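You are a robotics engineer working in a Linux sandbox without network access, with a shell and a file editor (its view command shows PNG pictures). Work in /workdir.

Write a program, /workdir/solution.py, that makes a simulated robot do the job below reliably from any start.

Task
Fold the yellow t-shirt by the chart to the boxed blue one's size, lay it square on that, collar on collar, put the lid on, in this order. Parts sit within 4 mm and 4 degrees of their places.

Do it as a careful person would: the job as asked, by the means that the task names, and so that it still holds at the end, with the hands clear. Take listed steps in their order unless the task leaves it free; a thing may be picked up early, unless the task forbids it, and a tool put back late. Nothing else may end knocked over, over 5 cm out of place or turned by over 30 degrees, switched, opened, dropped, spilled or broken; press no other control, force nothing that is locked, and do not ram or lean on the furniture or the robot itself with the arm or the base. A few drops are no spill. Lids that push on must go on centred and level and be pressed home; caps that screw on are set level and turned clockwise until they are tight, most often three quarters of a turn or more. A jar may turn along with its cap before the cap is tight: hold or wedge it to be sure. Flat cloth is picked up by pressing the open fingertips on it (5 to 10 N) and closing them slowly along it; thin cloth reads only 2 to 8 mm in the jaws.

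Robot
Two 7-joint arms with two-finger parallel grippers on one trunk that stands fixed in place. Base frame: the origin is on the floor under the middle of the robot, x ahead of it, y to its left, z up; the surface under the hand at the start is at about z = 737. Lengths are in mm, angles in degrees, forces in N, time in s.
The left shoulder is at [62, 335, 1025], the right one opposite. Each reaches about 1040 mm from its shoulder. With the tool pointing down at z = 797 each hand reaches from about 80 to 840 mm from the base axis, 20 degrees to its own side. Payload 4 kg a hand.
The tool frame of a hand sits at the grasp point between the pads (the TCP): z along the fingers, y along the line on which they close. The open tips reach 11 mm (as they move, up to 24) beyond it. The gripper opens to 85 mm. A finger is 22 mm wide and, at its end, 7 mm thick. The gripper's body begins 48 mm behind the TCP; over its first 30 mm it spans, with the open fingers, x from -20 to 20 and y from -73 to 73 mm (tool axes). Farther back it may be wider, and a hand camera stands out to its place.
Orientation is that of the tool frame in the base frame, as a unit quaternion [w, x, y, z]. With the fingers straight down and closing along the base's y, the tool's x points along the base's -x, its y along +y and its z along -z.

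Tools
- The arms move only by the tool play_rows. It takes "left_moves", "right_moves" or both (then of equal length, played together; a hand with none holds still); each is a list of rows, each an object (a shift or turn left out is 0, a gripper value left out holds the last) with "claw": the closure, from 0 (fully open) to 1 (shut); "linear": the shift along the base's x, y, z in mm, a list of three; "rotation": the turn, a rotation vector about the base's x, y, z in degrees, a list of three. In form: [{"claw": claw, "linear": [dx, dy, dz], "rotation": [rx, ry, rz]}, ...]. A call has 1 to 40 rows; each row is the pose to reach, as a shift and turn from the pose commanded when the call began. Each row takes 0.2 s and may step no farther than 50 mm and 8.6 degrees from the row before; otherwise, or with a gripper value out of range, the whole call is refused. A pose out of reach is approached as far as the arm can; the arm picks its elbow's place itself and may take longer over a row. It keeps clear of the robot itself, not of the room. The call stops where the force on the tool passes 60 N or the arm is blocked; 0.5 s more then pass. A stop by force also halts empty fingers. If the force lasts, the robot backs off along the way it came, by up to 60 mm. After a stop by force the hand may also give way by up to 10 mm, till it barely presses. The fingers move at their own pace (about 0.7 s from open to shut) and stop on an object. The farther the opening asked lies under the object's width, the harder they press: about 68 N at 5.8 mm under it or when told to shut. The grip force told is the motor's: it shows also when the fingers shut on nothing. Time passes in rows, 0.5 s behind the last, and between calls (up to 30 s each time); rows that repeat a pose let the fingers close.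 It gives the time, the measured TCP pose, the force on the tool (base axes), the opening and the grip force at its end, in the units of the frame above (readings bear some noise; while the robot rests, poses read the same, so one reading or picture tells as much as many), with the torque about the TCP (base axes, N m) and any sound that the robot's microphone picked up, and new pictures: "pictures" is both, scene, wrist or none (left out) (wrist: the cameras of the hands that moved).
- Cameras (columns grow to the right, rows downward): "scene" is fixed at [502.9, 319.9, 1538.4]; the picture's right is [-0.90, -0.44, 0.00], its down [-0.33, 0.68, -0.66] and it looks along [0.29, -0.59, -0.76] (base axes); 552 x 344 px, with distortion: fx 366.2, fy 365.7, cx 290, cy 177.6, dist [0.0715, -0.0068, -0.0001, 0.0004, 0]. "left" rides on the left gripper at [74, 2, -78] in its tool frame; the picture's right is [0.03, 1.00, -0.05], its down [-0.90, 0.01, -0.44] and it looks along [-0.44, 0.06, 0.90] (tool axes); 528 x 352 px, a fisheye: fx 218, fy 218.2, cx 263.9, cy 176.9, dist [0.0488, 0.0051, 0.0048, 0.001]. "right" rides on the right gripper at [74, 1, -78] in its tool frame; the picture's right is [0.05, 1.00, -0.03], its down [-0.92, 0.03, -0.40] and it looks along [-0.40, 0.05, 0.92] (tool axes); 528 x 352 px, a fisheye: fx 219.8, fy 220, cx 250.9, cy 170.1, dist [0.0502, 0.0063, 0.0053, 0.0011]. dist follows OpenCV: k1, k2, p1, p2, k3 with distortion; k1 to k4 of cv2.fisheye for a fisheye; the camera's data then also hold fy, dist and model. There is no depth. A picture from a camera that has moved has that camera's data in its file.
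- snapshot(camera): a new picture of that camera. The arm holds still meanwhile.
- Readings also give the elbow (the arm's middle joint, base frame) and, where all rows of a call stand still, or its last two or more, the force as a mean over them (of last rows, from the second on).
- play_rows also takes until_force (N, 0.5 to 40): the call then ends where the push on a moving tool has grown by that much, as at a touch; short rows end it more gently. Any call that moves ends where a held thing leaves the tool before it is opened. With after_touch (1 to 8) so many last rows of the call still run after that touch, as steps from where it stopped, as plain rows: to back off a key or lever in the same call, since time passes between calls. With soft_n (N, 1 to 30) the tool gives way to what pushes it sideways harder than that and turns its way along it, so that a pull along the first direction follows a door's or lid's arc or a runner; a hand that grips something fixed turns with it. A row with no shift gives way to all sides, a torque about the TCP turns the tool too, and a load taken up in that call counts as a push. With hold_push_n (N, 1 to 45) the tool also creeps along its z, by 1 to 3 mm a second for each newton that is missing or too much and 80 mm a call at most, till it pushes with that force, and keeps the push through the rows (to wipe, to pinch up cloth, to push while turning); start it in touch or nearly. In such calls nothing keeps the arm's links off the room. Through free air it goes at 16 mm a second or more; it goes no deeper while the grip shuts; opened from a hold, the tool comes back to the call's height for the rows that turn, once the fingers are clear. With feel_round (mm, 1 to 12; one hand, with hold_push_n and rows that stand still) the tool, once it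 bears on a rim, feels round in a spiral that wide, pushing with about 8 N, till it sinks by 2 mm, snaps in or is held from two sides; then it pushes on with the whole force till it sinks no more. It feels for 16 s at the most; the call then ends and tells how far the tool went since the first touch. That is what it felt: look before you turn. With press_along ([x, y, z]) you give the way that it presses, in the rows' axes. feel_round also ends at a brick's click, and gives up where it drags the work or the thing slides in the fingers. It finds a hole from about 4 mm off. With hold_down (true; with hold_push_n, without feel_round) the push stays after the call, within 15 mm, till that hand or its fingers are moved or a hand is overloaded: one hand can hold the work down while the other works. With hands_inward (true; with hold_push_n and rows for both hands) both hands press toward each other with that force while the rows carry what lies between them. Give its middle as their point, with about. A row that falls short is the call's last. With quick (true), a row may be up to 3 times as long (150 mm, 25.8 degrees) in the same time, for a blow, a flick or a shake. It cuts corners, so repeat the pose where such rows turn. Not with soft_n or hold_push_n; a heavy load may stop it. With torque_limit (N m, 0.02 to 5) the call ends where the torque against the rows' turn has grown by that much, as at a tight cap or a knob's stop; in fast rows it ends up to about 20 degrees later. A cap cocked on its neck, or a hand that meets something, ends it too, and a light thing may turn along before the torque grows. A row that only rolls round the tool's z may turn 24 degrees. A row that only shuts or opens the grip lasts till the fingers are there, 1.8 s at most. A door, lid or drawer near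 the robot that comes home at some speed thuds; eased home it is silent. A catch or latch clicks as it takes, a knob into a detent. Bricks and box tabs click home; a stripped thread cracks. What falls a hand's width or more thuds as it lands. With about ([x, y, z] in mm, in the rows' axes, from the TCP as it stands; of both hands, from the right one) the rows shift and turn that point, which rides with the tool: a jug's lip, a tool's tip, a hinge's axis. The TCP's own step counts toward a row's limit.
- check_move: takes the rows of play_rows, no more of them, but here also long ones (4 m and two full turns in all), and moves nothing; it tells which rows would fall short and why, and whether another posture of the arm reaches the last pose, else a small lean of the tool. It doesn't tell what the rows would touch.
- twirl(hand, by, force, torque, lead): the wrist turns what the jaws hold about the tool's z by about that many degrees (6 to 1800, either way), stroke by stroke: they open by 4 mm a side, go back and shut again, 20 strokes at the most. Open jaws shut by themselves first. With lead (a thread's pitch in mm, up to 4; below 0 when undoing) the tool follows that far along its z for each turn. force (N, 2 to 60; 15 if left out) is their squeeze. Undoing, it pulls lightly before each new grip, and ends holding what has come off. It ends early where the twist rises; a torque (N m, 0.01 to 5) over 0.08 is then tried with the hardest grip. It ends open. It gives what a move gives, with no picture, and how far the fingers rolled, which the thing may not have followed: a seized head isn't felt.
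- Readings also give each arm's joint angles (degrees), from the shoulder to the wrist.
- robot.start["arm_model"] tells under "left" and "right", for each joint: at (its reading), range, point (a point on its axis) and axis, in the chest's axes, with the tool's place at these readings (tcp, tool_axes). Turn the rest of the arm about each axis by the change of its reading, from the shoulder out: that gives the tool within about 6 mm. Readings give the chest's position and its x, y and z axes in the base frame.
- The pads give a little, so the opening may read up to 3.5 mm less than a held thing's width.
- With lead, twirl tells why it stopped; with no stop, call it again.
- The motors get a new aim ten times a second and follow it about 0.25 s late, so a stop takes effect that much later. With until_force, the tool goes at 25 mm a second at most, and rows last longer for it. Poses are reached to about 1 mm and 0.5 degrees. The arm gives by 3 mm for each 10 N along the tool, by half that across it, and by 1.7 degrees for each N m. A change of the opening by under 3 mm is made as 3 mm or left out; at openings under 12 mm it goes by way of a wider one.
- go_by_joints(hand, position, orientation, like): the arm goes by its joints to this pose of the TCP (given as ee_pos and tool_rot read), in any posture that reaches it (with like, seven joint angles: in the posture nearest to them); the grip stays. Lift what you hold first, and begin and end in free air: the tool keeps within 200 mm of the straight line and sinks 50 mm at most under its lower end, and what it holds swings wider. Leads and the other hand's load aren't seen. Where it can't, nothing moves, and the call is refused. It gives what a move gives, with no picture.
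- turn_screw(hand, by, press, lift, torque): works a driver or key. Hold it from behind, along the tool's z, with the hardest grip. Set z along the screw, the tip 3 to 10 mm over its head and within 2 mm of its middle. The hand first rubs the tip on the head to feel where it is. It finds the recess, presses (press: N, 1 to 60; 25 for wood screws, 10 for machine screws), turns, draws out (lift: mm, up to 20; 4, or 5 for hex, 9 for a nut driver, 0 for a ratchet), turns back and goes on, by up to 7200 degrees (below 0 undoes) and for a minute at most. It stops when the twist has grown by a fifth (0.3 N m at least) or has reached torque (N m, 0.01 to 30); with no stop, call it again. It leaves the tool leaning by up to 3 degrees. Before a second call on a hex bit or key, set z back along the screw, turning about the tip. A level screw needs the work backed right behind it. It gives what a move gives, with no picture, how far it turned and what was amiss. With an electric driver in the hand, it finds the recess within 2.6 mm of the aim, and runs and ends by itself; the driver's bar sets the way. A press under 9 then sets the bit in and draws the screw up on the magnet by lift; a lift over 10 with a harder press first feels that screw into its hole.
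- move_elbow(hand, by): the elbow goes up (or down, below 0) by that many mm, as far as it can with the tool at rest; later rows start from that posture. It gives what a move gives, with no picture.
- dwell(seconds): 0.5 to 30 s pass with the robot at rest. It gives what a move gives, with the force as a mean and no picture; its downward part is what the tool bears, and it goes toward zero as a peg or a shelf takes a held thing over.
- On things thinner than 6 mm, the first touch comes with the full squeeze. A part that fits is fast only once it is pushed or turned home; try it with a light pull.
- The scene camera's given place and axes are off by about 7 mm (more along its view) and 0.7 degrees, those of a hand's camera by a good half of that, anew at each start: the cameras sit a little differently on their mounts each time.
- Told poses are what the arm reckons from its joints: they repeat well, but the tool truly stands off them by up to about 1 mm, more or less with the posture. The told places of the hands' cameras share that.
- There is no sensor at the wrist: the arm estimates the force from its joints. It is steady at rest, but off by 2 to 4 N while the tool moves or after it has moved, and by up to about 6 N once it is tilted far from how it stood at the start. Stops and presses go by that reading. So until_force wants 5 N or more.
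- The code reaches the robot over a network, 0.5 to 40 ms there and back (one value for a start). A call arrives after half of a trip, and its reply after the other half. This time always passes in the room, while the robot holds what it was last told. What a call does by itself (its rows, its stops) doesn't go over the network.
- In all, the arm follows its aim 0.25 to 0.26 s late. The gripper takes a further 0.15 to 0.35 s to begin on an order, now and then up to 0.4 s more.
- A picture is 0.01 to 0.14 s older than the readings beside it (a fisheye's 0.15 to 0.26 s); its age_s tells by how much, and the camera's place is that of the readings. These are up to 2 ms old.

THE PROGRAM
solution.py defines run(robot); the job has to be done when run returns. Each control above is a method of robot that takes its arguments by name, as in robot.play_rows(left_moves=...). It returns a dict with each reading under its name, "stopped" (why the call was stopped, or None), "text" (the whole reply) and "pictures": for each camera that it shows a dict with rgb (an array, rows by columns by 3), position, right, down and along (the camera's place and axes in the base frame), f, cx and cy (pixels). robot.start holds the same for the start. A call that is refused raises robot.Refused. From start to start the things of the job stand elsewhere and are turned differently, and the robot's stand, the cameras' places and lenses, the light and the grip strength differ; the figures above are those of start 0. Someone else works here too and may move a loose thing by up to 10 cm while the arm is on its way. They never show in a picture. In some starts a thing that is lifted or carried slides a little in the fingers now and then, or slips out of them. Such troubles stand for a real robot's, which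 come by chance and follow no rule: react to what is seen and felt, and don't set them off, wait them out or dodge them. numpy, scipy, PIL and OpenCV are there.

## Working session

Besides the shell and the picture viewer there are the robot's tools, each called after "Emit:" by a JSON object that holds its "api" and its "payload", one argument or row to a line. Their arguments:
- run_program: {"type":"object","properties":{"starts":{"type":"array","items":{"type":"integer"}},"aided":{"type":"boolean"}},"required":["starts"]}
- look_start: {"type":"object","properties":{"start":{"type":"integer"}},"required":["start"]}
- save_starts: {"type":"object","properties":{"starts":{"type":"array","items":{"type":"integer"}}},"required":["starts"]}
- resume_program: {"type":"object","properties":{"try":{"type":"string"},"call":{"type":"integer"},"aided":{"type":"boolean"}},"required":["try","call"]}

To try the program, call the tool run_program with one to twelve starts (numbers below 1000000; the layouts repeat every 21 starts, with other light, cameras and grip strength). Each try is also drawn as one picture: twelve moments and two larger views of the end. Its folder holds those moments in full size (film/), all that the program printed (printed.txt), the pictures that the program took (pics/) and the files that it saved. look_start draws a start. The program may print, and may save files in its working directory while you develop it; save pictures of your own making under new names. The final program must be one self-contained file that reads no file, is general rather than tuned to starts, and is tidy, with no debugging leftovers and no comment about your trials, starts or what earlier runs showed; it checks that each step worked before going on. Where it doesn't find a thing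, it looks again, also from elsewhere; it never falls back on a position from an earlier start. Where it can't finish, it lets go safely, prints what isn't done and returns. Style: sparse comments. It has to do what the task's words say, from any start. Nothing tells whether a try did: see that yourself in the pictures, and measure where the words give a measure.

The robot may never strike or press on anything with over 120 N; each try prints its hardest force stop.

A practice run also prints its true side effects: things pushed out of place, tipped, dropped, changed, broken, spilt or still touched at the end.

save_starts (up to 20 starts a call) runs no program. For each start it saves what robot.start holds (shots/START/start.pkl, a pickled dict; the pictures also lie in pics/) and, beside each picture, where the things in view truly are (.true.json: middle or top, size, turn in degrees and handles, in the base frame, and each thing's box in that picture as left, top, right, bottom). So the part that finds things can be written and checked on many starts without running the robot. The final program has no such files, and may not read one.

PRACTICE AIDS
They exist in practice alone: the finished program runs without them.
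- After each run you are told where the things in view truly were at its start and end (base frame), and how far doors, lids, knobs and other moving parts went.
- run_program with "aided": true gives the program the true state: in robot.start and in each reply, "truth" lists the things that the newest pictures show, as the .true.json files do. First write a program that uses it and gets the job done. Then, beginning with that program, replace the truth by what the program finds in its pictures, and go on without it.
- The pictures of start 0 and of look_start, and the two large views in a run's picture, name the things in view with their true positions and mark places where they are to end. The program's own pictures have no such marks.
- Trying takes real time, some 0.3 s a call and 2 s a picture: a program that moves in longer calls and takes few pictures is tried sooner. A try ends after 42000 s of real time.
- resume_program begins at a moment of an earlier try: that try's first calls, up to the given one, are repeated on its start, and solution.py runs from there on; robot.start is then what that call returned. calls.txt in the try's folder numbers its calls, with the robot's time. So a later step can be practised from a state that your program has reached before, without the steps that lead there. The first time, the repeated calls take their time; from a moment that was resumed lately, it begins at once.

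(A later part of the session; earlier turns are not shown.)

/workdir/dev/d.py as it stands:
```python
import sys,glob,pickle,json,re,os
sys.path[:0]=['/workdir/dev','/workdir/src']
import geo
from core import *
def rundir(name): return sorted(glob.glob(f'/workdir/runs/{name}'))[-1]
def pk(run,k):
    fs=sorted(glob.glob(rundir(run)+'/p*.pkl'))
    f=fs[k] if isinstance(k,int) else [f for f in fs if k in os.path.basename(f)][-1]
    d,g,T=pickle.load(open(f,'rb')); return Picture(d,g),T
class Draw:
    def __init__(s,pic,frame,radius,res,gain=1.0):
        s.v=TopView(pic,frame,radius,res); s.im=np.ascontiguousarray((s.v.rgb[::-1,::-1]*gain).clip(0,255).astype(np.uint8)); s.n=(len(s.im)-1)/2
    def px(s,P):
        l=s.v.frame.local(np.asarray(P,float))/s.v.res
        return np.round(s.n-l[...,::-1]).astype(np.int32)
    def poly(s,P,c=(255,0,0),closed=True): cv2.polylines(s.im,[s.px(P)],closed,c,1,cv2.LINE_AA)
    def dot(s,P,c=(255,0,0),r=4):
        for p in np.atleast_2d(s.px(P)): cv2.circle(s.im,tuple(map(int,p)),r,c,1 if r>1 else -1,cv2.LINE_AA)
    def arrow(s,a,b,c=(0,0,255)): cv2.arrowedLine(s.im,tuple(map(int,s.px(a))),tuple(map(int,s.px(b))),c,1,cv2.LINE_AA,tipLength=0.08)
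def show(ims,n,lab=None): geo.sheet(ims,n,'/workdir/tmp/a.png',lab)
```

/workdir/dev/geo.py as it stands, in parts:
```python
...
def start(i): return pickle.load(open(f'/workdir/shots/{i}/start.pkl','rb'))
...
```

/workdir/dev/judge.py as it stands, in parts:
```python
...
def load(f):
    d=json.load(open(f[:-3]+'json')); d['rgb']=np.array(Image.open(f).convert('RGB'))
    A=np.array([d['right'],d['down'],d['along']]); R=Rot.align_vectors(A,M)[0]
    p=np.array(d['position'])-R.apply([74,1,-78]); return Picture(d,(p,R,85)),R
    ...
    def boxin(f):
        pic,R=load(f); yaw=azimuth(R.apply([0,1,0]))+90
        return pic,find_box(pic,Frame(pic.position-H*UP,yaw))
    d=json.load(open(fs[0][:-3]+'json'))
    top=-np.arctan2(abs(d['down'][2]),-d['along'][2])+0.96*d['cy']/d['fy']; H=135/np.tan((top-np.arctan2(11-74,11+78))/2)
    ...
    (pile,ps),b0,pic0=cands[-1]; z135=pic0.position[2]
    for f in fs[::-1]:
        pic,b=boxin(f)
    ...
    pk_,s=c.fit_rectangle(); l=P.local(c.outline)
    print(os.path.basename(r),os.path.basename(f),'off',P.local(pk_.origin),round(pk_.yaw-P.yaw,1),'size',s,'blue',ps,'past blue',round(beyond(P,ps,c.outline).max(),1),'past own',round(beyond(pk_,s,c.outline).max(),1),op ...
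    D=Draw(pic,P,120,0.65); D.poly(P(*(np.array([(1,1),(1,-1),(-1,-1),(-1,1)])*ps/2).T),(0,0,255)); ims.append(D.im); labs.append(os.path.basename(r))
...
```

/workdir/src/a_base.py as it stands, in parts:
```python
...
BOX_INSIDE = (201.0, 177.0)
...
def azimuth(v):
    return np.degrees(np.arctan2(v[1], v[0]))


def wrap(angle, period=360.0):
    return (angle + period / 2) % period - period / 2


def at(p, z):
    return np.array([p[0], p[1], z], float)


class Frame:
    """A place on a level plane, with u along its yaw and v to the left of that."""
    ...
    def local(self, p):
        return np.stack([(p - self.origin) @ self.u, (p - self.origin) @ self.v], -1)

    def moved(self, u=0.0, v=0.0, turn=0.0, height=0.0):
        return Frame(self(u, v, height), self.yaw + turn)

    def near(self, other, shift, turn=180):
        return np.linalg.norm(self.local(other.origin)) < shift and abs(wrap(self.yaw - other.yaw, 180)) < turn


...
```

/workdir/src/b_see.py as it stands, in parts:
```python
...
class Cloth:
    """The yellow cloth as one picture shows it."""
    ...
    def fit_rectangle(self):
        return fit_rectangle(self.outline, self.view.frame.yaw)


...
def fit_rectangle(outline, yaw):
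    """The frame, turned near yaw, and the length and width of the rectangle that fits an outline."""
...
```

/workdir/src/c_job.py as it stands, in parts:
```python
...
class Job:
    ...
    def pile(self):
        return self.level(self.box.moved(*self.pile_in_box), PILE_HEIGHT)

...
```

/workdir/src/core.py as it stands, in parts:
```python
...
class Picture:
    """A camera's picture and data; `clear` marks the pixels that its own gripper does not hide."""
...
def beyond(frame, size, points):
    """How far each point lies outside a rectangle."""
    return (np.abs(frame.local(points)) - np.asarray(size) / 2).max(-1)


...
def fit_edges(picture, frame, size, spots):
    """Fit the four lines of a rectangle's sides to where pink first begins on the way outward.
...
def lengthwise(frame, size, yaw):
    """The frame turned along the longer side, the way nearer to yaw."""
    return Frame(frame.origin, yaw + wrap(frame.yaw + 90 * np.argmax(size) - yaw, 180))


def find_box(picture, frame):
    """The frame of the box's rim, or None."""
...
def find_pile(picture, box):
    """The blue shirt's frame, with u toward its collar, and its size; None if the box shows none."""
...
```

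View /workdir/tmp/a.png

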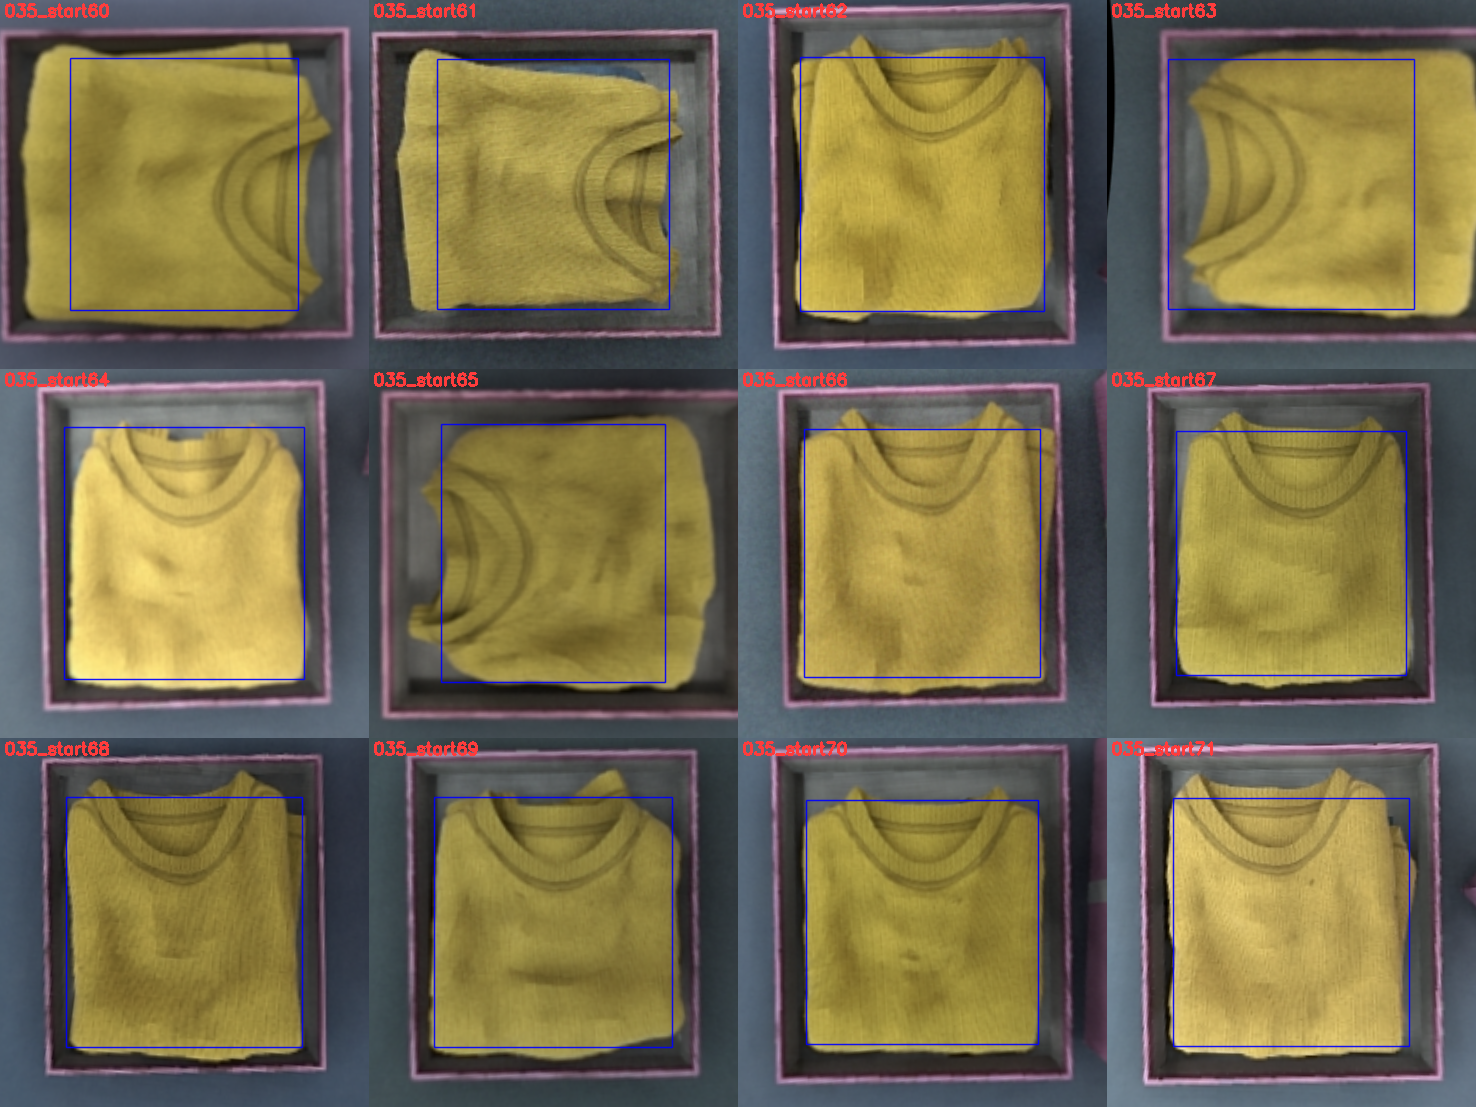

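```bash
cd /workdir && python3 - <<'EOF'
s=open('dev/judge.py').read()
a=s.index("    d=json.load(open(fs[0]"); b=s.index("    for f in fs[::-1]:")
s=s[:a]+'''    ds=[json.load(open(f[:-3]+'json')) for f in fs[:16]]; zs=np.array([d['position'][2] for d in ds])
    i=[i for i in range(7,len(zs)) if np.ptp(zs[i-3:i])<3 and 6<zs[i-1]-zs[i]<14][0]; d=ds[i]; z135=zs[i]
    H=135/np.tan(0.96*d['cy']/d['fy']-np.arctan2(d['down'][2],-d['along'][2])); dz=[z for z in zs[:i-4] if z>z135+50][-1]-z135
    H=min((dz*135/65,369-dz),key=lambda h:abs(z135-h-782))
    pic0,b0=boxin(fs[i]); pile,ps=find_pile(pic0,b0)
'''+s[b:]
s=s.replace("os.path.basename(f),'off'","'table',round(z135-H-41),'off'")
open('dev/judge.py','w').write(s)
EOF
python3 dev/judge.py '035_*'
cat > dev/t_scale.py <<'EOF'
import sys,time; sys.path.insert(0,'/workdir/dev')
from d import *
cases=[c for c in pickle.load(open('/workdir/tmp/boxcases.pk','rb')) if int(c[0][-13:-10])<36][10:40]
out={}
for f,o,y in cases:
    d,g,T=pickle.load(open(f,'rb')); pic=Picture(d,g); b,s,_=fit_edges(pic,Frame(o,y),BOX_INSIDE,np.arange(16,73,8)); b=lengthwise(b,s,0)
    for L in (178,186,212,218,226):
        t=Frame(pic.position+(b.origin-pic.position)*L/max(s),b.yaw); r=find_box(pic,t.moved(*np.random.uniform(-9,9,2)))
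        out.setdefault(L,[]).append('-' if not r else '.' if r.near(t,2,1) else 'X')
for L in out: print(L,''.join(out[L]))
EOF
python3 dev/t_scale.py
```

```text
035_start60 table 744 off [ 0.3 -0.9] -0.7 size [172.3 168.6] blue [161.3 153.5] past blue 17.3 past own 11.1 
035_start61 table 736 off [-0.4 -2.3] -0.0 size [165.2 143.7] blue [162.2 153.8] past blue 7.1 past own 14.4 
035_start62 table 748 off [1. 0.] 1.4 size [166.  157.6] blue [159.3 151.7] past blue 12.3 past own 8.9 
035_start63 table 737 off [ 2.7 -1.8] -1.8 size [170.9 162.9] blue [162.2 154.1] past blue 16.9 past own 9.4 
035_start64 table 741 off [-3.5 -0.2] -0.1 size [160.2 144.8] blue [158.5 151.1] past blue 4.7 past own 3.3 
035_start65 table 735 off [1.5 0.3] 0.9 size [160.  158.5] blue [161.  153.3] past blue 17.5 past own 17.2 
035_start66 table 735 off [-2.5 -0.7] -1.1 size [173.5 164.3] blue [162.5 154.7] past blue 16.7 past own 14.6 
035_start67 table 746 off [-1.4 -0.7] 0.6 size [167.2 147.6] blue [157.9 149.5] past blue 11.1 past own 8.2 
035_start68 table 732 off [-0.8 -0.1] 0.6 size [167.8 145.3] blue [158.2 149.8] past blue 14.9 past own 10.6 
035_start69 table 743 off [-3.6 -1.2] -0.8 size [166.8 159.6] blue [161.9 153.9] past blue 17.0 past own 18.7 
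035_start70 table 743 off [-3.2 -0.1] -0.0 size [163.9 155.9] blue [158.9 150.7] past blue 8.5 past own 9.3 
035_start71 table 730 off [1.  3.3] -0.2 size [173.  150.3] blue [159.  150.9] past blue 16.5 past own 8.6 
178 XXXXXXXXXXXXXXXXXXXXXXXXXXXXXX
186 X.......X.....X.X...........X.
212 ..............................
218 XXXXXXXXXXXXXXXXXXXXXXXXXXXXXX
226 XXXXXXXXXXXXXXXXXXXXXXXXXXXXXX
```

View /workdir/tmp/a.png

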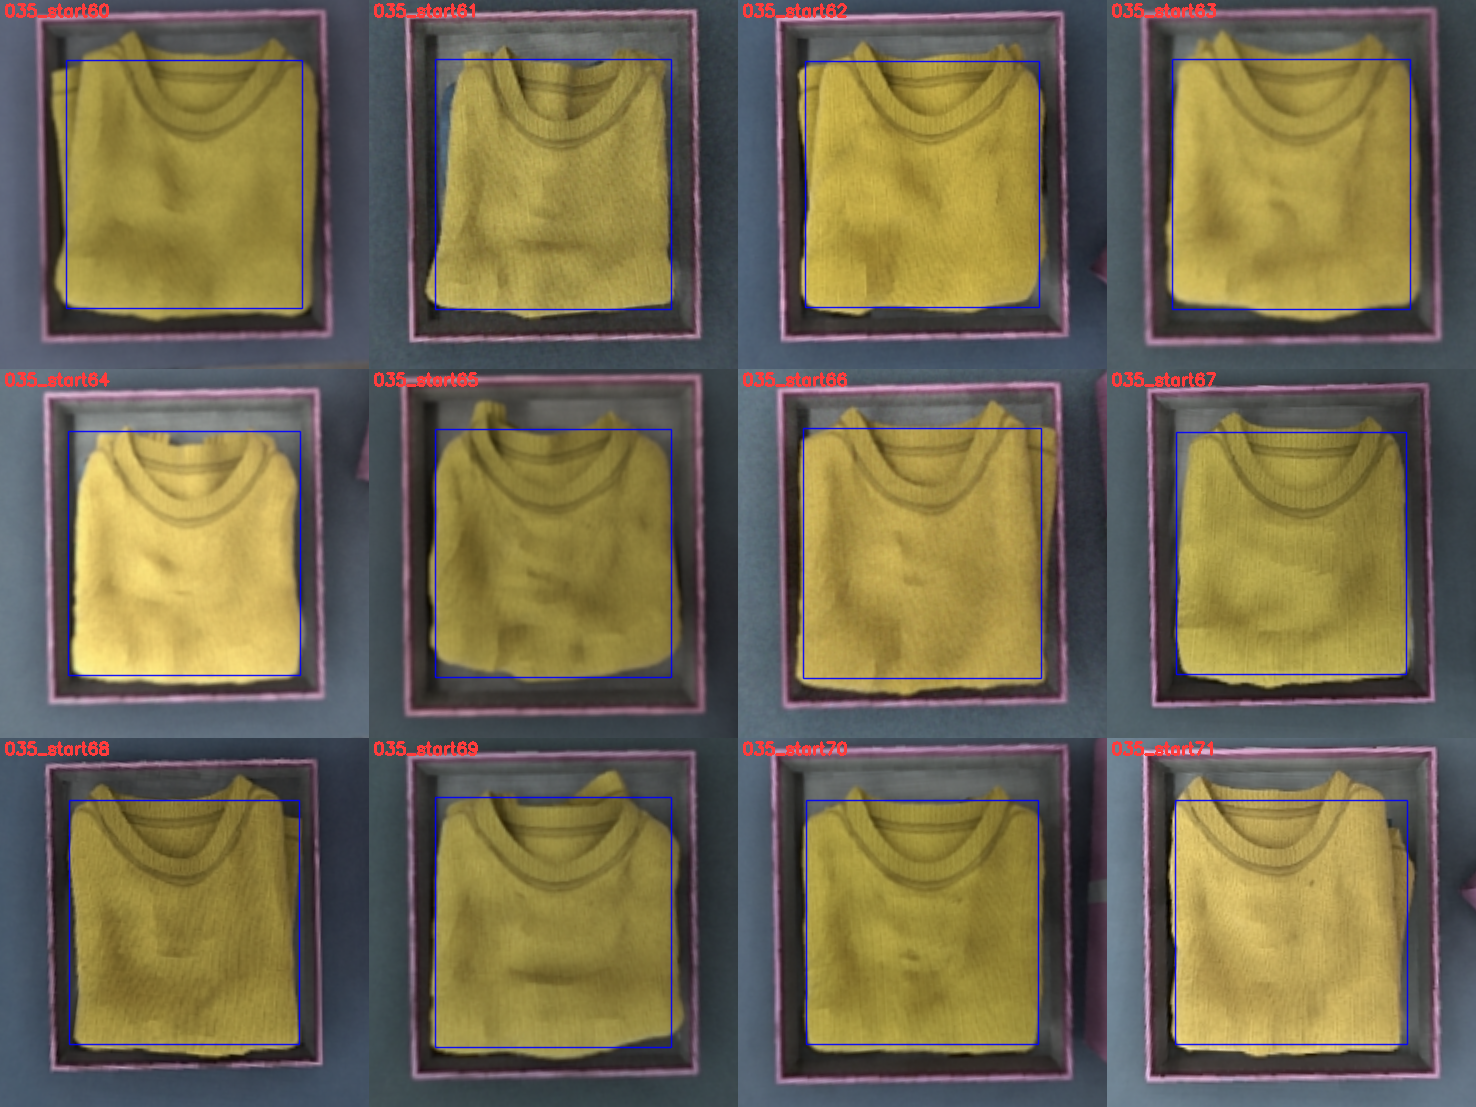

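```bash
cd /workdir && cp src/a_base.py src/old/a035.py && cp src/b_see.py src/old/b035.py && cp src/c_job.py src/old/c035.py && cat > dev/plain.py <<'EOF'
import sys; sys.path.insert(0,'/workdir/dev')
from d import *
from PIL import Image
np.set_printoptions(precision=1,suppress=True,legacy='1.25',linewidth=200)
M=np.array([[0.05,1,-0.03],[-0.92,0.03,-0.40],[-0.40,0.05,0.92]])
def load(f,opening=85):
    d=json.load(open(f[:-3]+'json')); d['rgb']=np.array(Image.open(f).convert('RGB'))
    A=np.array([d['right'],d['down'],d['along']]); R=Rot.align_vectors(A,M)[0]
    p=np.array(d['position'])-R.apply([74,1,-78]); return Picture(d,(p,R,opening)),R
def runs(pat,only=None):
    rs=sorted(glob.glob(f'/workdir/runs/{pat}'),key=lambda r:int(re.findall(r'start(\d+)',r)[0]))
    return [r for r in rs if not only or re.findall(r'start(\d+)',r)[0] in only.split(',')]
def table_of(r):
    fs=sorted(glob.glob(r+'/pics/*right.png'))
    ds=[json.load(open(f[:-3]+'json')) for f in fs[:16]]; zs=np.array([d['position'][2] for d in ds])
    i=[i for i in range(7,len(zs)) if np.ptp(zs[i-3:i])<3 and 6<zs[i-1]-zs[i]<14][0]; z135=zs[i]
    dz=[z for z in zs[:i-4] if z>z135+50][-1]-z135
    return z135-41-min((dz*135/65,369-dz),key=lambda h:abs(z135-h-782))
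def cloth_of(f,z):
    pic,R=load(f); c=Cloth(pic,Frame(at(pic.position,z),azimuth(R.apply([0,1,0]))+90)); return c
EOF
cat > dev/stages.py <<'EOF'
from plain import *
ims=[];labs=[]
for r in runs(*sys.argv[1:3]):
    tz=table_of(r); fs=sorted(glob.glob(r+'/pics/*t.png'))[2:]
    L=[i for i,f in enumerate(fs) if 'left' in f]
    pair=lambda i: [j for j in (i-1,i,i+1) if abs(int(os.path.basename(fs[j])[:3])-int(os.path.basename(fs[i])[:3]))<=1]
    sel=[(min(pair(i))-1,h) for i,h in zip(L[-3:],(3,3,7))]+[(max(pair(L[-1]))+1,14)]
    for i,h in sel:
        c=cloth_of(fs[i],tz+h); f,s=c.fit_rectangle(); D=Draw(c.picture,Frame(f.origin,c.view.frame.yaw),230,1.25)
        if h>3: D.poly(f(*(np.array([(1,1),(1,-1),(-1,-1),(-1,1)])*s/2).T))
        ims.append(D.im); labs.append(f"{os.path.basename(r)} {s.round()}")
show(ims,4,labs)
EOF
cd dev && python3 stages.py '035_*' 65,69,71,60
```

```text
(no output)
```

View /workdir/tmp/a.png

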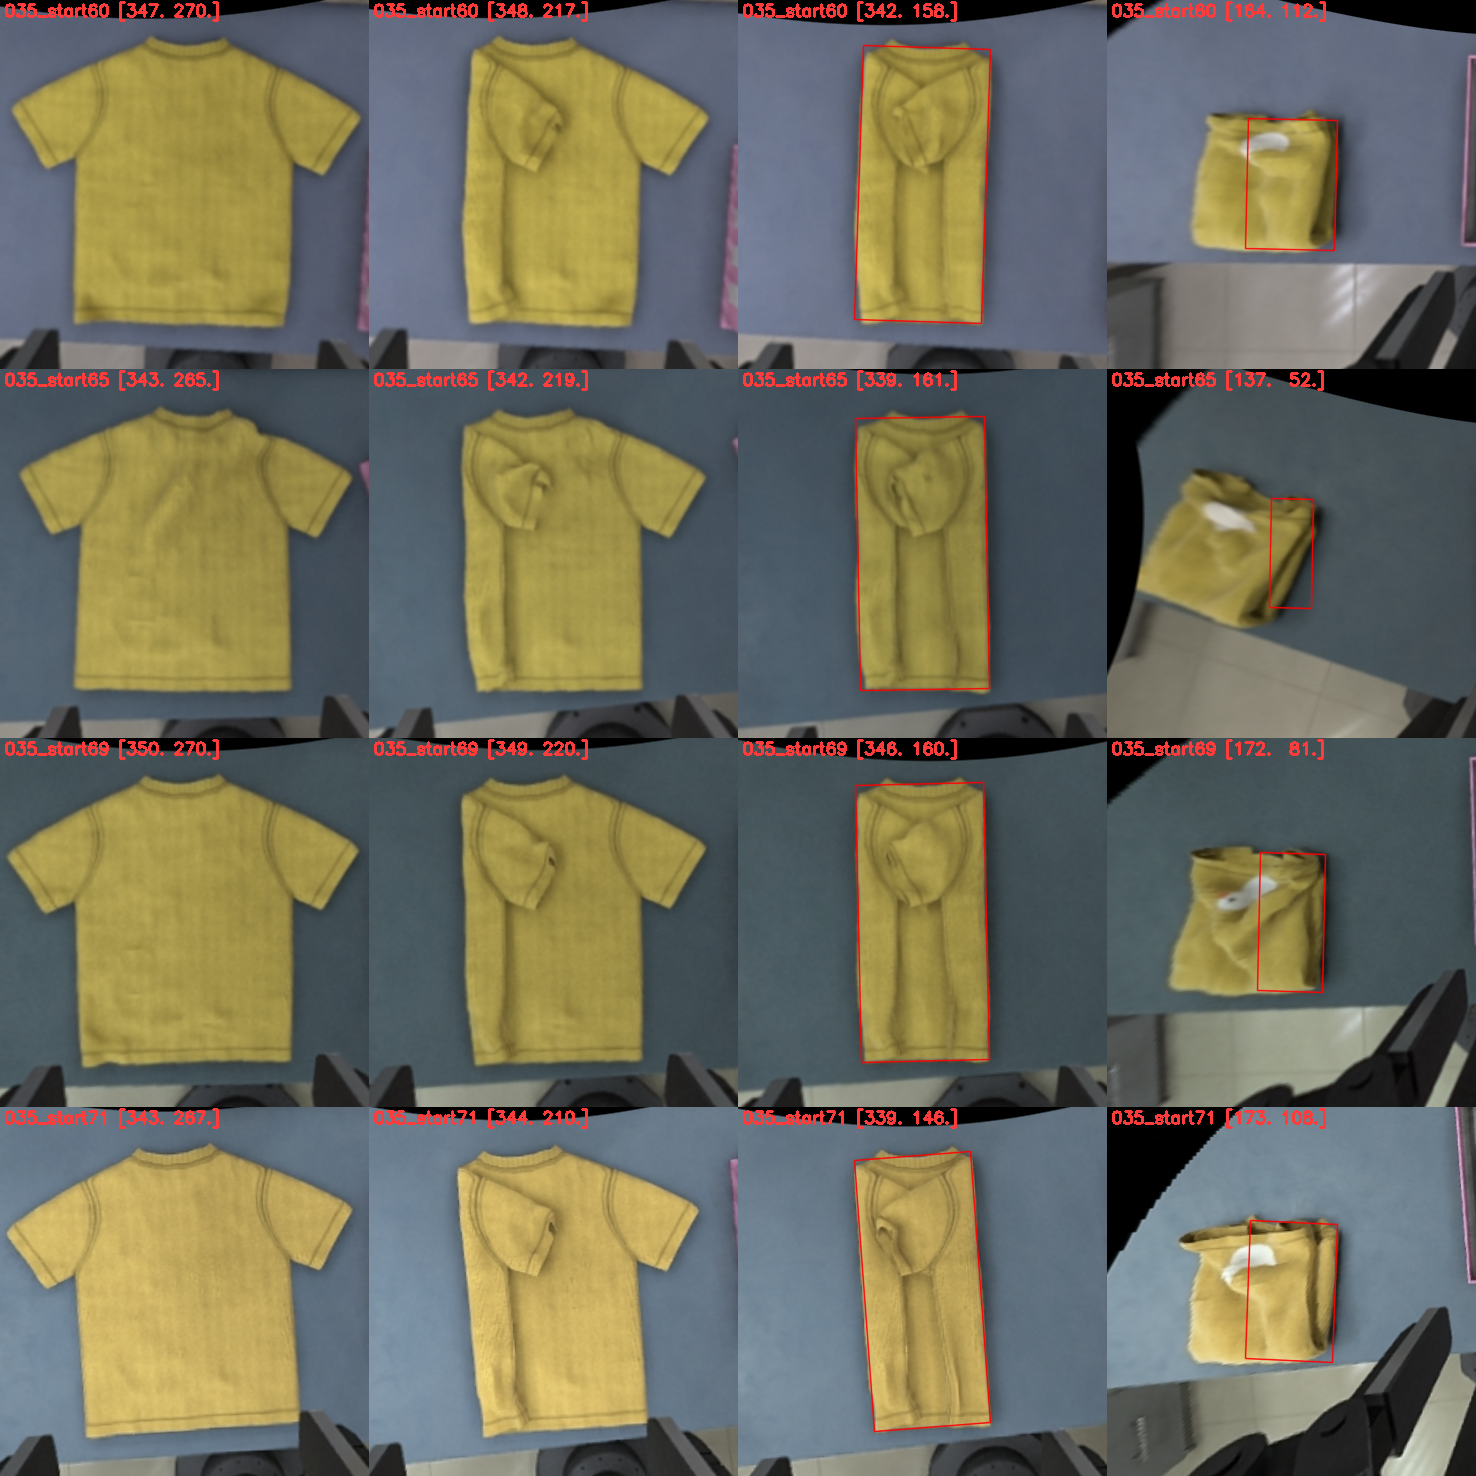

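```bash
cd /workdir/dev && python3 - <<'EOF'
from plain import *
for r in runs('035_*','60,69'):
    print(r)
    for f in sorted(glob.glob(r+'/pics/*t.json'))[12:]:
        d=json.load(open(f)); print(os.path.basename(f),d['position'],np.array(d['along']))
EOF
grep -n "=== fold_hem" -A40 ../runs/027_start43/log.txt | cut -c1-200
```

```text
/workdir/runs/035_start60
045_right.json [724.4, -192.1, 899.3] [-0.   0.6 -0.8]
053_right.json [722.7, -62.3, 1135.1] [-0.3  0.1 -0.9]
058_left.json [876.1, 108.8, 933.5] [-0. -0. -1.]
059_right.json [611.4, 101.3, 935.9] [ 0.1  0.  -1. ]
070_right.json [718.4, -41.3, 1135.9] [-0.3  0.1 -1. ]
073_right.json [724.0, -43.7, 1135.6] [-0.3  0.1 -0.9]
078_left.json [620.4, -152.7, 908.9] [-0.4  0.  -0.9]
079_right.json [823.1, -271.5, 902.5] [-0.4  0.2 -0.9]
090_right.json [707.3, -46.6, 1149.0] [-0.3  0.1 -1. ]
093_right.json [709.5, -38.8, 1148.6] [-0.3  0.1 -1. ]
098_left.json [587.4, 150.4, 888.3] [-0.1 -0.6 -0.8]
099_right.json [518.3, -150.9, 884.6] [ 0.2  0.6 -0.7]
109_right.json [568.4, -364.0, 1053.4] [-0.3  0.1 -1. ]
112_right.json [612.9, -16.8, 1037.5] [-0.3  0.1 -0.9]
121_right.json [544.5, -3.8, 1037.7] [-0.3  0.1 -1. ]
131_right.json [685.8, -484.9, 1053.5] [ 0.2  0.5 -0.9]
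138_right.json [567.4, -364.7, 1055.1] [-0.3  0.2 -1. ]
141_right.json [567.4, -364.7, 1055.1] [-0.3  0.2 -1. ]
144_right.json [580.5, -505.8, 1088.9] [-0.3  0.1 -1. ]
147_right.json [567.5, -665.3, 1089.2] [-0.3  0.1 -1. ]
153_right.json [635.8, -664.5, 936.9] [-0.4  0.1 -0.9]
158_right.json [632.7, -379.4, 1030.6] [-0.3  0.2 -0.9]
166_right.json [565.0, -365.3, 1087.7] [-0.3  0.2 -1. ]
/workdir/runs/035_start69
044_right.json [823.6, -78.8, 897.7] [ 0.2  0.7 -0.7]
052_right.json [677.0, 62.3, 1145.3] [-0.2  0.1 -1. ]
057_left.json [853.4, 290.3, 920.8] [-0.2 -0.  -1. ]
058_right.json [594.0, 231.3, 933.3] [-0.  0. -1.]
069_right.json [678.9, 81.0, 1146.3] [-0.2  0.1 -1. ]
072_right.json [672.6, 76.1, 1146.4] [-0.2  0.1 -1. ]
077_left.json [621.9, -15.6, 908.9] [-0.4  0.  -0.9]
078_right.json [829.0, -103.3, 917.5] [-0.3  0.1 -0.9]
089_right.json [664.4, 75.3, 1152.6] [-0.2  0.1 -1. ]
092_right.json [657.2, 77.8, 1152.1] [-0.2  0.1 -1. ]
097_left.json [545.9, 274.7, 885.2] [-0.  -0.7 -0.8]
098_right.json [526.5, -30.9, 887.9] [ 0.1  0.7 -0.7]
108_right.json [683.3, -261.0, 1060.0] [-0.3  0.1 -0.9]
111_right.json [611.5, 115.2, 1042.9] [-0.3  0.1 -0.9]
120_right.json [533.6, 10.3, 1044.4] [-0.3  0.1 -0.9]
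130_right.json [795.1, -347.1, 1059.1] [ 0.3  0.5 -0.8]
137_right.json [683.1, -262.7, 1060.8] [-0.3  0.1 -0.9]
144_right.json [682.8, -262.4, 1060.8] [-0.3  0.1 -0.9]
148_right.json [683.4, -261.5, 1061.0] [-0.3  0.1 -0.9]
151_right.json [670.6, -520.7, 1094.8] [-0.3 -0.  -0.9]
157_right.json [729.7, -497.7, 937.7] [-0.4 -0.  -0.9]
163_right.json [666.9, -517.4, 1094.0] [-0.3 -0.  -0.9]
166_right.json [660.2, -586.0, 1094.3] [-0.3 -0.1 -0.9]
169_right.json [683.0, -262.3, 1060.6] [-0.3  0.1 -0.9]
175_right.json [720.4, -564.3, 938.0] [-0.4 -0.1 -0.9]
181_right.json [746.8, -259.1, 1032.9] [-0.4  0.1 -0.9]
189_right.json [680.7, -262.7, 1094.0] [-0.4  0.1 -0.9]
190:#83 === fold_hem -> None
191-#83 >>> lay_in
192-#84 [425s t=137.7] withdraw:625 stop=None
193-       left [656.6 101.1 930.9] F [3.3, 0.0, -1.0] o 29.6 0.2 q [  3  51 -17  54 -10  74 -90]
194-       right [ 635.9 -160.1  931.5] F [-0.8, 0.5, -1.4] o 30.0 0.1 q [   2   52    1   55  -30   86 -102]
195-#85 [427s t=141.6] travel:631 stop=None
196-       left [ 430.5  370.7 1002.2] F [0.4, -0.2, 1.3] o 85.1 0.0 q [-32  14 -31 101   8  66  -2]
197-       right [ 536.5 -366.   986.7] F [-1.6, 2.0, -0.5] o 85.1 0.0 q [-11  19 -10  97   6  54 -12]
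198-#87 snap {'camera': 'right'} [[[604.0, -8.0, 754.0], [[709.0, 45.0, 755.0], [553.0, 79.0, 757.0], [520.0, -66.0, 749.0], [672.0, -101.0, 764.0]], 777.0, [[683.0, -65.0, 748.0], [715.0, 32.0, 747.0
199-#87 === find_box -> F([ 594.3 -371.5  782.9], -11.2)
200-#87 >>> pick_up
201-#88 [430s t=145.5] travel:631 stop=None
202-       left [ 431.5  370.4 1002.2] F [1.2, 0.7, 1.2] o 85.1 0.0 q [-31  14 -31 101   8  67  -2]
203-       right [549.2  -7.6 970.9] F [-0.2, 0.7, -0.8] o 85.1 0.1 q [ 32  36 -11  72  17  66 -58]
204-#90 snap {'camera': 'right'} [[[604.0, -8.0, 754.0], [[709.0, 45.0, 755.0], [553.0, 79.0, 757.0], [520.0, -66.0, 749.0], [672.0, -101.0, 764.0]], 777.0, [[683.0, -65.0, 748.0], [715.0, 32.0, 747.0
205-#90 === fit_rectangle -> (F([607.6 -10.  755.9], -12.1), ([164.6, 155.8]))
206-#90 === find_edge -> F([506.1  12.6 741.9], -14.3)
207-overhang -21.63 0.0
208-#90 >>> slide
209-#91 [437s t=150.1] slide:922 stop=None
210-       left [640.2 -16.3 793. ] F [1.5, -0.8, -0.2] o 69.9 0.0 q [ 22  67 -27  44  26  73 -28]
211-       right [ 430.8 -370.5 1003.4] F [-0.7, 0.9, -1.7] o 85.1 0.1 q [-14  12  -9 101   2  67   5]
212-#92 [459s t=152.1] slide:923 stop=stopped in row 1 (left hand): the force on the tool changed by as much as was asked; the commanded pose now lies on the row's line, as far along as the tool got
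213-       left [641.2 -17.1 767. ] F [1.0, -0.4, 2.5] o 70.3 0.9 q [ 22  69 -26  45  26  70 -28]
214-#93 [476s t=153.4] slide:924 stop=None
215-       left [569.5  -5.6 766.9] F [0.9, -0.4, 4.1] o 70.3 0.6 q [ 22  60 -26  68  26  58 -35]
216-#93 === slide -> None
217-#94 [492s t=154.9] withdraw:625 stop=None
218-       left [527.   71.3 930.3] F [0.3, -0.5, 0.2] o 69.9 0.2 q [ 12  39 -31  77  20  68 -30]
219-#95 [497s t=158.0] travel:631 stop=None
220-       left [ 430.1  369.9 1000.4] F [0.0, -0.5, 0.6] o 85.1 0.1 q [-29  14 -28 102   7  66  -1]
221-       right [480.3   5.3 971.2] F [-1.5, -0.2, -2.0] o 85.1 0.0 q [ 36  30 -12  82  18  63 -66]
222-#97 snap {'camera': 'right'} [[[531.0, 4.0, 749.0], [[638.0, 53.0, 748.0], [481.0, 90.0, 740.0], [452.0, -57.0, 738.0], [598.0, -89.0, 762.0]], 774.0, [[610.0, -51.0, 748.0], [640.0, 44.0, 746.0],
223-#97 === fit_rectangle -> (F([539.3   1.4 755.9], -11.3), ([152.6, 155.6]))
224-#97 === find_edge -> F([504.4   5.6 741.9], -14.3)
225-overhang 53.27 12.04
226-#97 >>> clamp
227-#98 [501s t=162.9] clamp:933 stop=None
228-       right [488.2 -49.9 967.1] F [-0.3, 0.0, -2.0] o 85.1 0.2 q [ 12  36 -38  78  22  73  28]
229-#99 JUMP right [ 42.  28. -20. 113.  58.  46. -25.] [40.9, 28.1, -21.0, 113.4, 58.6, 45.6, -24.6]
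230-#100 [504s t=168.6] clamp:935 stop=None
```

```bash
cd /workdir/dev && sed -i 's/max(pair(L\[-1\]))+1,14/max(pair(L[-1]))+2,14/' stages.py && cat > hems.py <<'EOF'
from plain import *
ims=[];labs=[]
for r in runs(*sys.argv[1:3]):
    tz=table_of(r); fs=sorted(glob.glob(r+'/pics/*t.png'))[2:]
    L=[i for i,f in enumerate(fs) if 'left' in f]
    c=cloth_of(fs[L[-1]+3],tz+14); f,s=c.fit_rectangle(); D=Draw(c.picture,f,120,0.65)
    D.poly(f(*(np.array([(1,1),(1,-1),(-1,-1),(-1,1)])*s/2).T))
    ims.append(D.im); labs.append(f"{os.path.basename(r)} {s.round()} {beyond(f,s,c.outline).max():.0f}")
show(ims,4,labs)
EOF
python3 hems.py '035_*'
```

```text
(no output)
```

View /workdir/tmp/a.png

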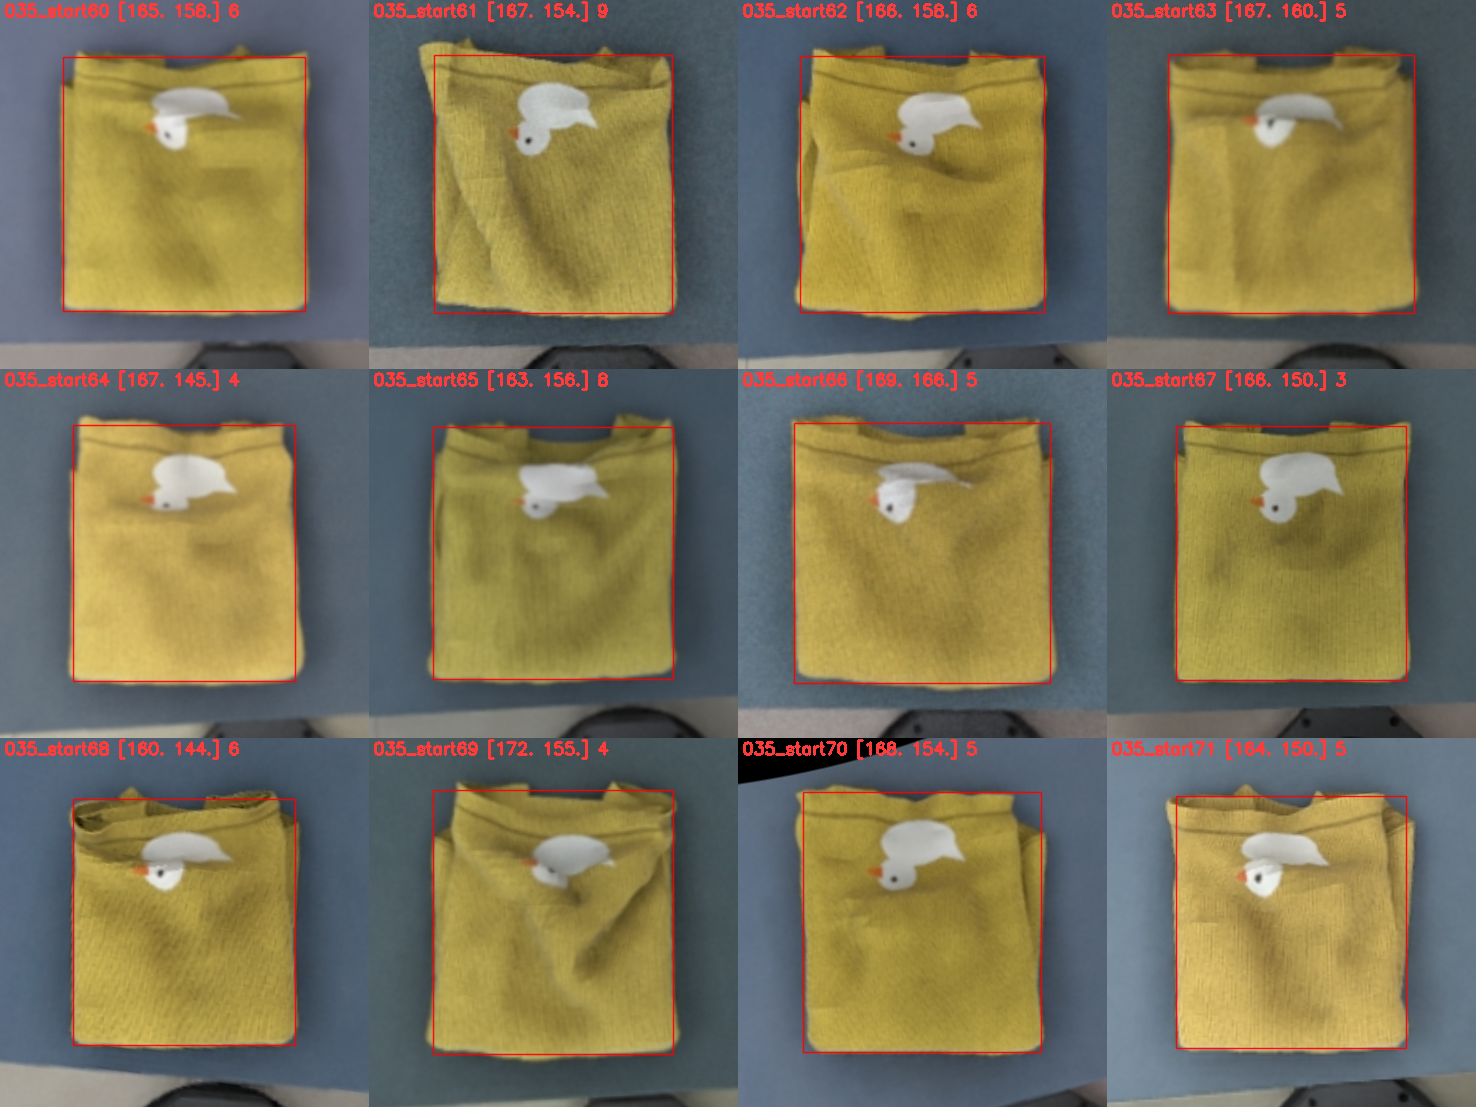

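```bash
cd /workdir/dev && cat > judge.py <<'EOF'
from plain import *
# judge.py RUNS [only|all] [every]
ims=[];labs=[]; every='every' in sys.argv
for r in runs(sys.argv[1],sys.argv[2] if len(sys.argv)>2 and sys.argv[2][0].isdigit() else None):
    fs=sorted(glob.glob(r+'/pics/*right.png')); tz=table_of(r)
    def boxin(f):
        pic,R=load(f); return pic,find_box(pic,Frame(at(pic.position,tz+41),azimuth(R.apply([0,1,0]))+90))
    zs=np.array([json.load(open(f[:-3]+'json'))['position'][2] for f in fs])
    i=[i for i in range(7,len(zs)) if np.ptp(zs[i-3:i])<3 and 6<zs[i-1]-zs[i]<14][0]
    pic0,b0=boxin(fs[i]); pile,ps=find_pile(pic0,b0); got=[]
    for f,z in list(zip(fs,zs))[i+1:]:
        if abs(z-zs[i])>3: continue
        pic,b=boxin(f)
        if not b or not b.near(Frame(pic.position),60): continue
        b=Frame(b.origin,b0.yaw+wrap(b.yaw-b0.yaw,180)); P=b.moved(*b0.local(pile.origin),pile.yaw-b0.yaw,5); c=Cloth(pic,P,130)
        if c.area>10000: got.append((pic,P,c))
    if not got: print(os.path.basename(r),'NOT IN BOX',open(r+'/printed.txt').read().strip())
    for pic,P,c in (got[:-1] or got) if every else got[-1:]:
        k,s=c.fit_rectangle(); l=P.local(c.outline)
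        print(os.path.basename(r),'off',P.local(k.origin),'bb',(l.max(0)+l.min(0))/2,round(k.yaw-P.yaw,1),'size',s-ps,'ext',np.ptp(l,axis=0)-ps,'past blue',round(beyond(P,ps,c.outline).max(),1),'own',round(beyond(k,s,c.outline).max(),1),open(r+'/printed.txt').read().strip())
        D=Draw(pic,P,112,0.8 if every else 0.62); D.poly(P(*(np.array([(1,1),(1,-1),(-1,-1),(-1,1)])*ps/2).T),(0,0,255)); ims.append(D.im); labs.append(os.path.basename(r))
show(ims,6 if every else 4,labs)
EOF
python3 judge.py '035_*' every
```

```text
035_start60 off [ 0.1 -0.8] bb [4. 1.] -0.8 size [11.7 15.4] ext [26.7 20.5] past blue 17.3 own 10.9 
035_start61 off [ 2.3 -6.8] bb [ 5. -1.] -2.5 size [ 6.3 -4.7] ext [15.8  8.2] past blue 12.9 own 9.3 
035_start61 off [-0.5 -2.6] bb [-0.  3.] 0.2 size [  2.1 -10.5] ext [13.8  8.2] past blue 7.1 own 15.2 
035_start61 off [-0.5 -2.5] bb [0. 2.] 0.4 size [  2.2 -10.4] ext [13.8  6.2] past blue 6.9 own 13.2 
035_start62 off [ 1.2 -0.1] bb [3. 1.] 1.3 size [6.3 5.2] ext [14.7 10.3] past blue 10.3 own 6.9 
035_start63 off [6.4 1.4] bb [10.  3.] -2.4 size [20.3 10. ] ext [33.8 15.9] past blue 26.9 own 8.6 
035_start63 off [ 2.7 -1.7] bb [ 4. -1.] -2.0 size [8.7 8.7] ext [25.8 11.9] past blue 16.9 own 9.5 
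035_start64 off [-4.3 -2.1] bb [-2. -1.] -1.3 size [ 4.3 -4.8] ext [ 9.5 -1.1] past blue 6.7 own 4.1 
035_start64 off [-3.3 -0.1] bb [-3. -1.] -0.5 size [ 2.9 -5.8] ext [ 7.5 -1.1] past blue 6.7 own 3.7 
035_start64 off [-3.3 -0.2] bb [-3. -1.] -0.5 size [ 2.8 -6. ] ext [ 7.5 -1.1] past blue 6.7 own 3.7 
035_start64 off [-3.3 -0.2] bb [-2. -1.] -0.3 size [ 2.7 -5.9] ext [ 5.5 -1.1] past blue 4.7 own 3.4 
035_start64 off [-3.3 -0.3] bb [-3. -1.] -0.3 size [ 2.8 -5.9] ext [ 7.5 -1.1] past blue 6.7 own 3.4 
035_start65 off [4.4 0.8] bb [ 8. -0.] 1.8 size [2.9 4.1] ext [23.  10.7] past blue 19.5 own 15.0 
035_start65 off [1.6 0.3] bb [ 8. -1.] 1.1 size [-1.4  4.9] ext [19.   8.7] past blue 17.5 own 17.4 
035_start66 off [-4.4  0.6] bb [ 2. -1.] -0.9 size [10.2 11.8] ext [25.5 15.3] past blue 14.7 own 14.7 
035_start66 off [-2.5 -0.7] bb [ 3. -2.] -1.0 size [11.   9.4] ext [27.5 13.3] past blue 16.7 own 14.6 
035_start67 off [4.2 2.4] bb [7. 2.] 1.5 size [12.4  0.6] ext [20.1  2.5] past blue 17.1 own 7.8 
035_start67 off [-1.3 -0.9] bb [1. 0.] 0.4 size [ 9.8 -2.1] ext [20.1  2.5] past blue 11.1 own 7.8 
035_start68 off [1.1 3.5] bb [5. 3.] 2.9 size [11.9 -3. ] ext [27.8  4.2] past blue 18.9 own 10.2 
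035_start68 off [-0.7 -0.3] bb [3. 0.] 0.6 size [ 9.3 -5. ] ext [23.8  2.2] past blue 14.9 own 10.6 
035_start69 off [-3.6  1.4] bb [ 3. -1.] 2.9 size [7.8 7.1] ext [28.1 12.1] past blue 17.0 own 14.6 
035_start69 off [-3.1 -1. ] bb [ 5. -1.] -0.4 size [3.4 5.5] ext [24.1  8.1] past blue 17.0 own 18.7 
035_start69 off [-3.4 -1. ] bb [ 5. -1.] -0.7 size [3.6 5.6] ext [24.1  8.1] past blue 17.0 own 19.0 
035_start70 off [-9.  -1.8] bb [-6. -3.] -1.2 size [7.6 6.8] ext [17.1 11.3] past blue 14.5 own 8.7 
035_start70 off [-4.6 -0.7] bb [-1. -1.] -0.1 size [6.  5.6] ext [15.1  7.3] past blue 8.5 own 8.3 
035_start70 off [-3.2 -0. ] bb [1. 0.] -0.1 size [4.9 5.1] ext [15.1  5.3] past blue 8.5 own 9.4 
035_start71 off [3.5 4.6] bb [7. 2.] -0.9 size [12.8  0.2] ext [23.   9.1] past blue 18.5 own 9.1 
035_start71 off [1.7 3.1] bb [5. 0.] -1.2 size [12.7 -1.2] ext [23.   5.1] past blue 16.5 own 9.2 
035_start71 off [0.8 3.1] bb [4. 1.] -0.3 size [13.4 -1.2] ext [25.   7.1] past blue 16.5 own 9.2 
```

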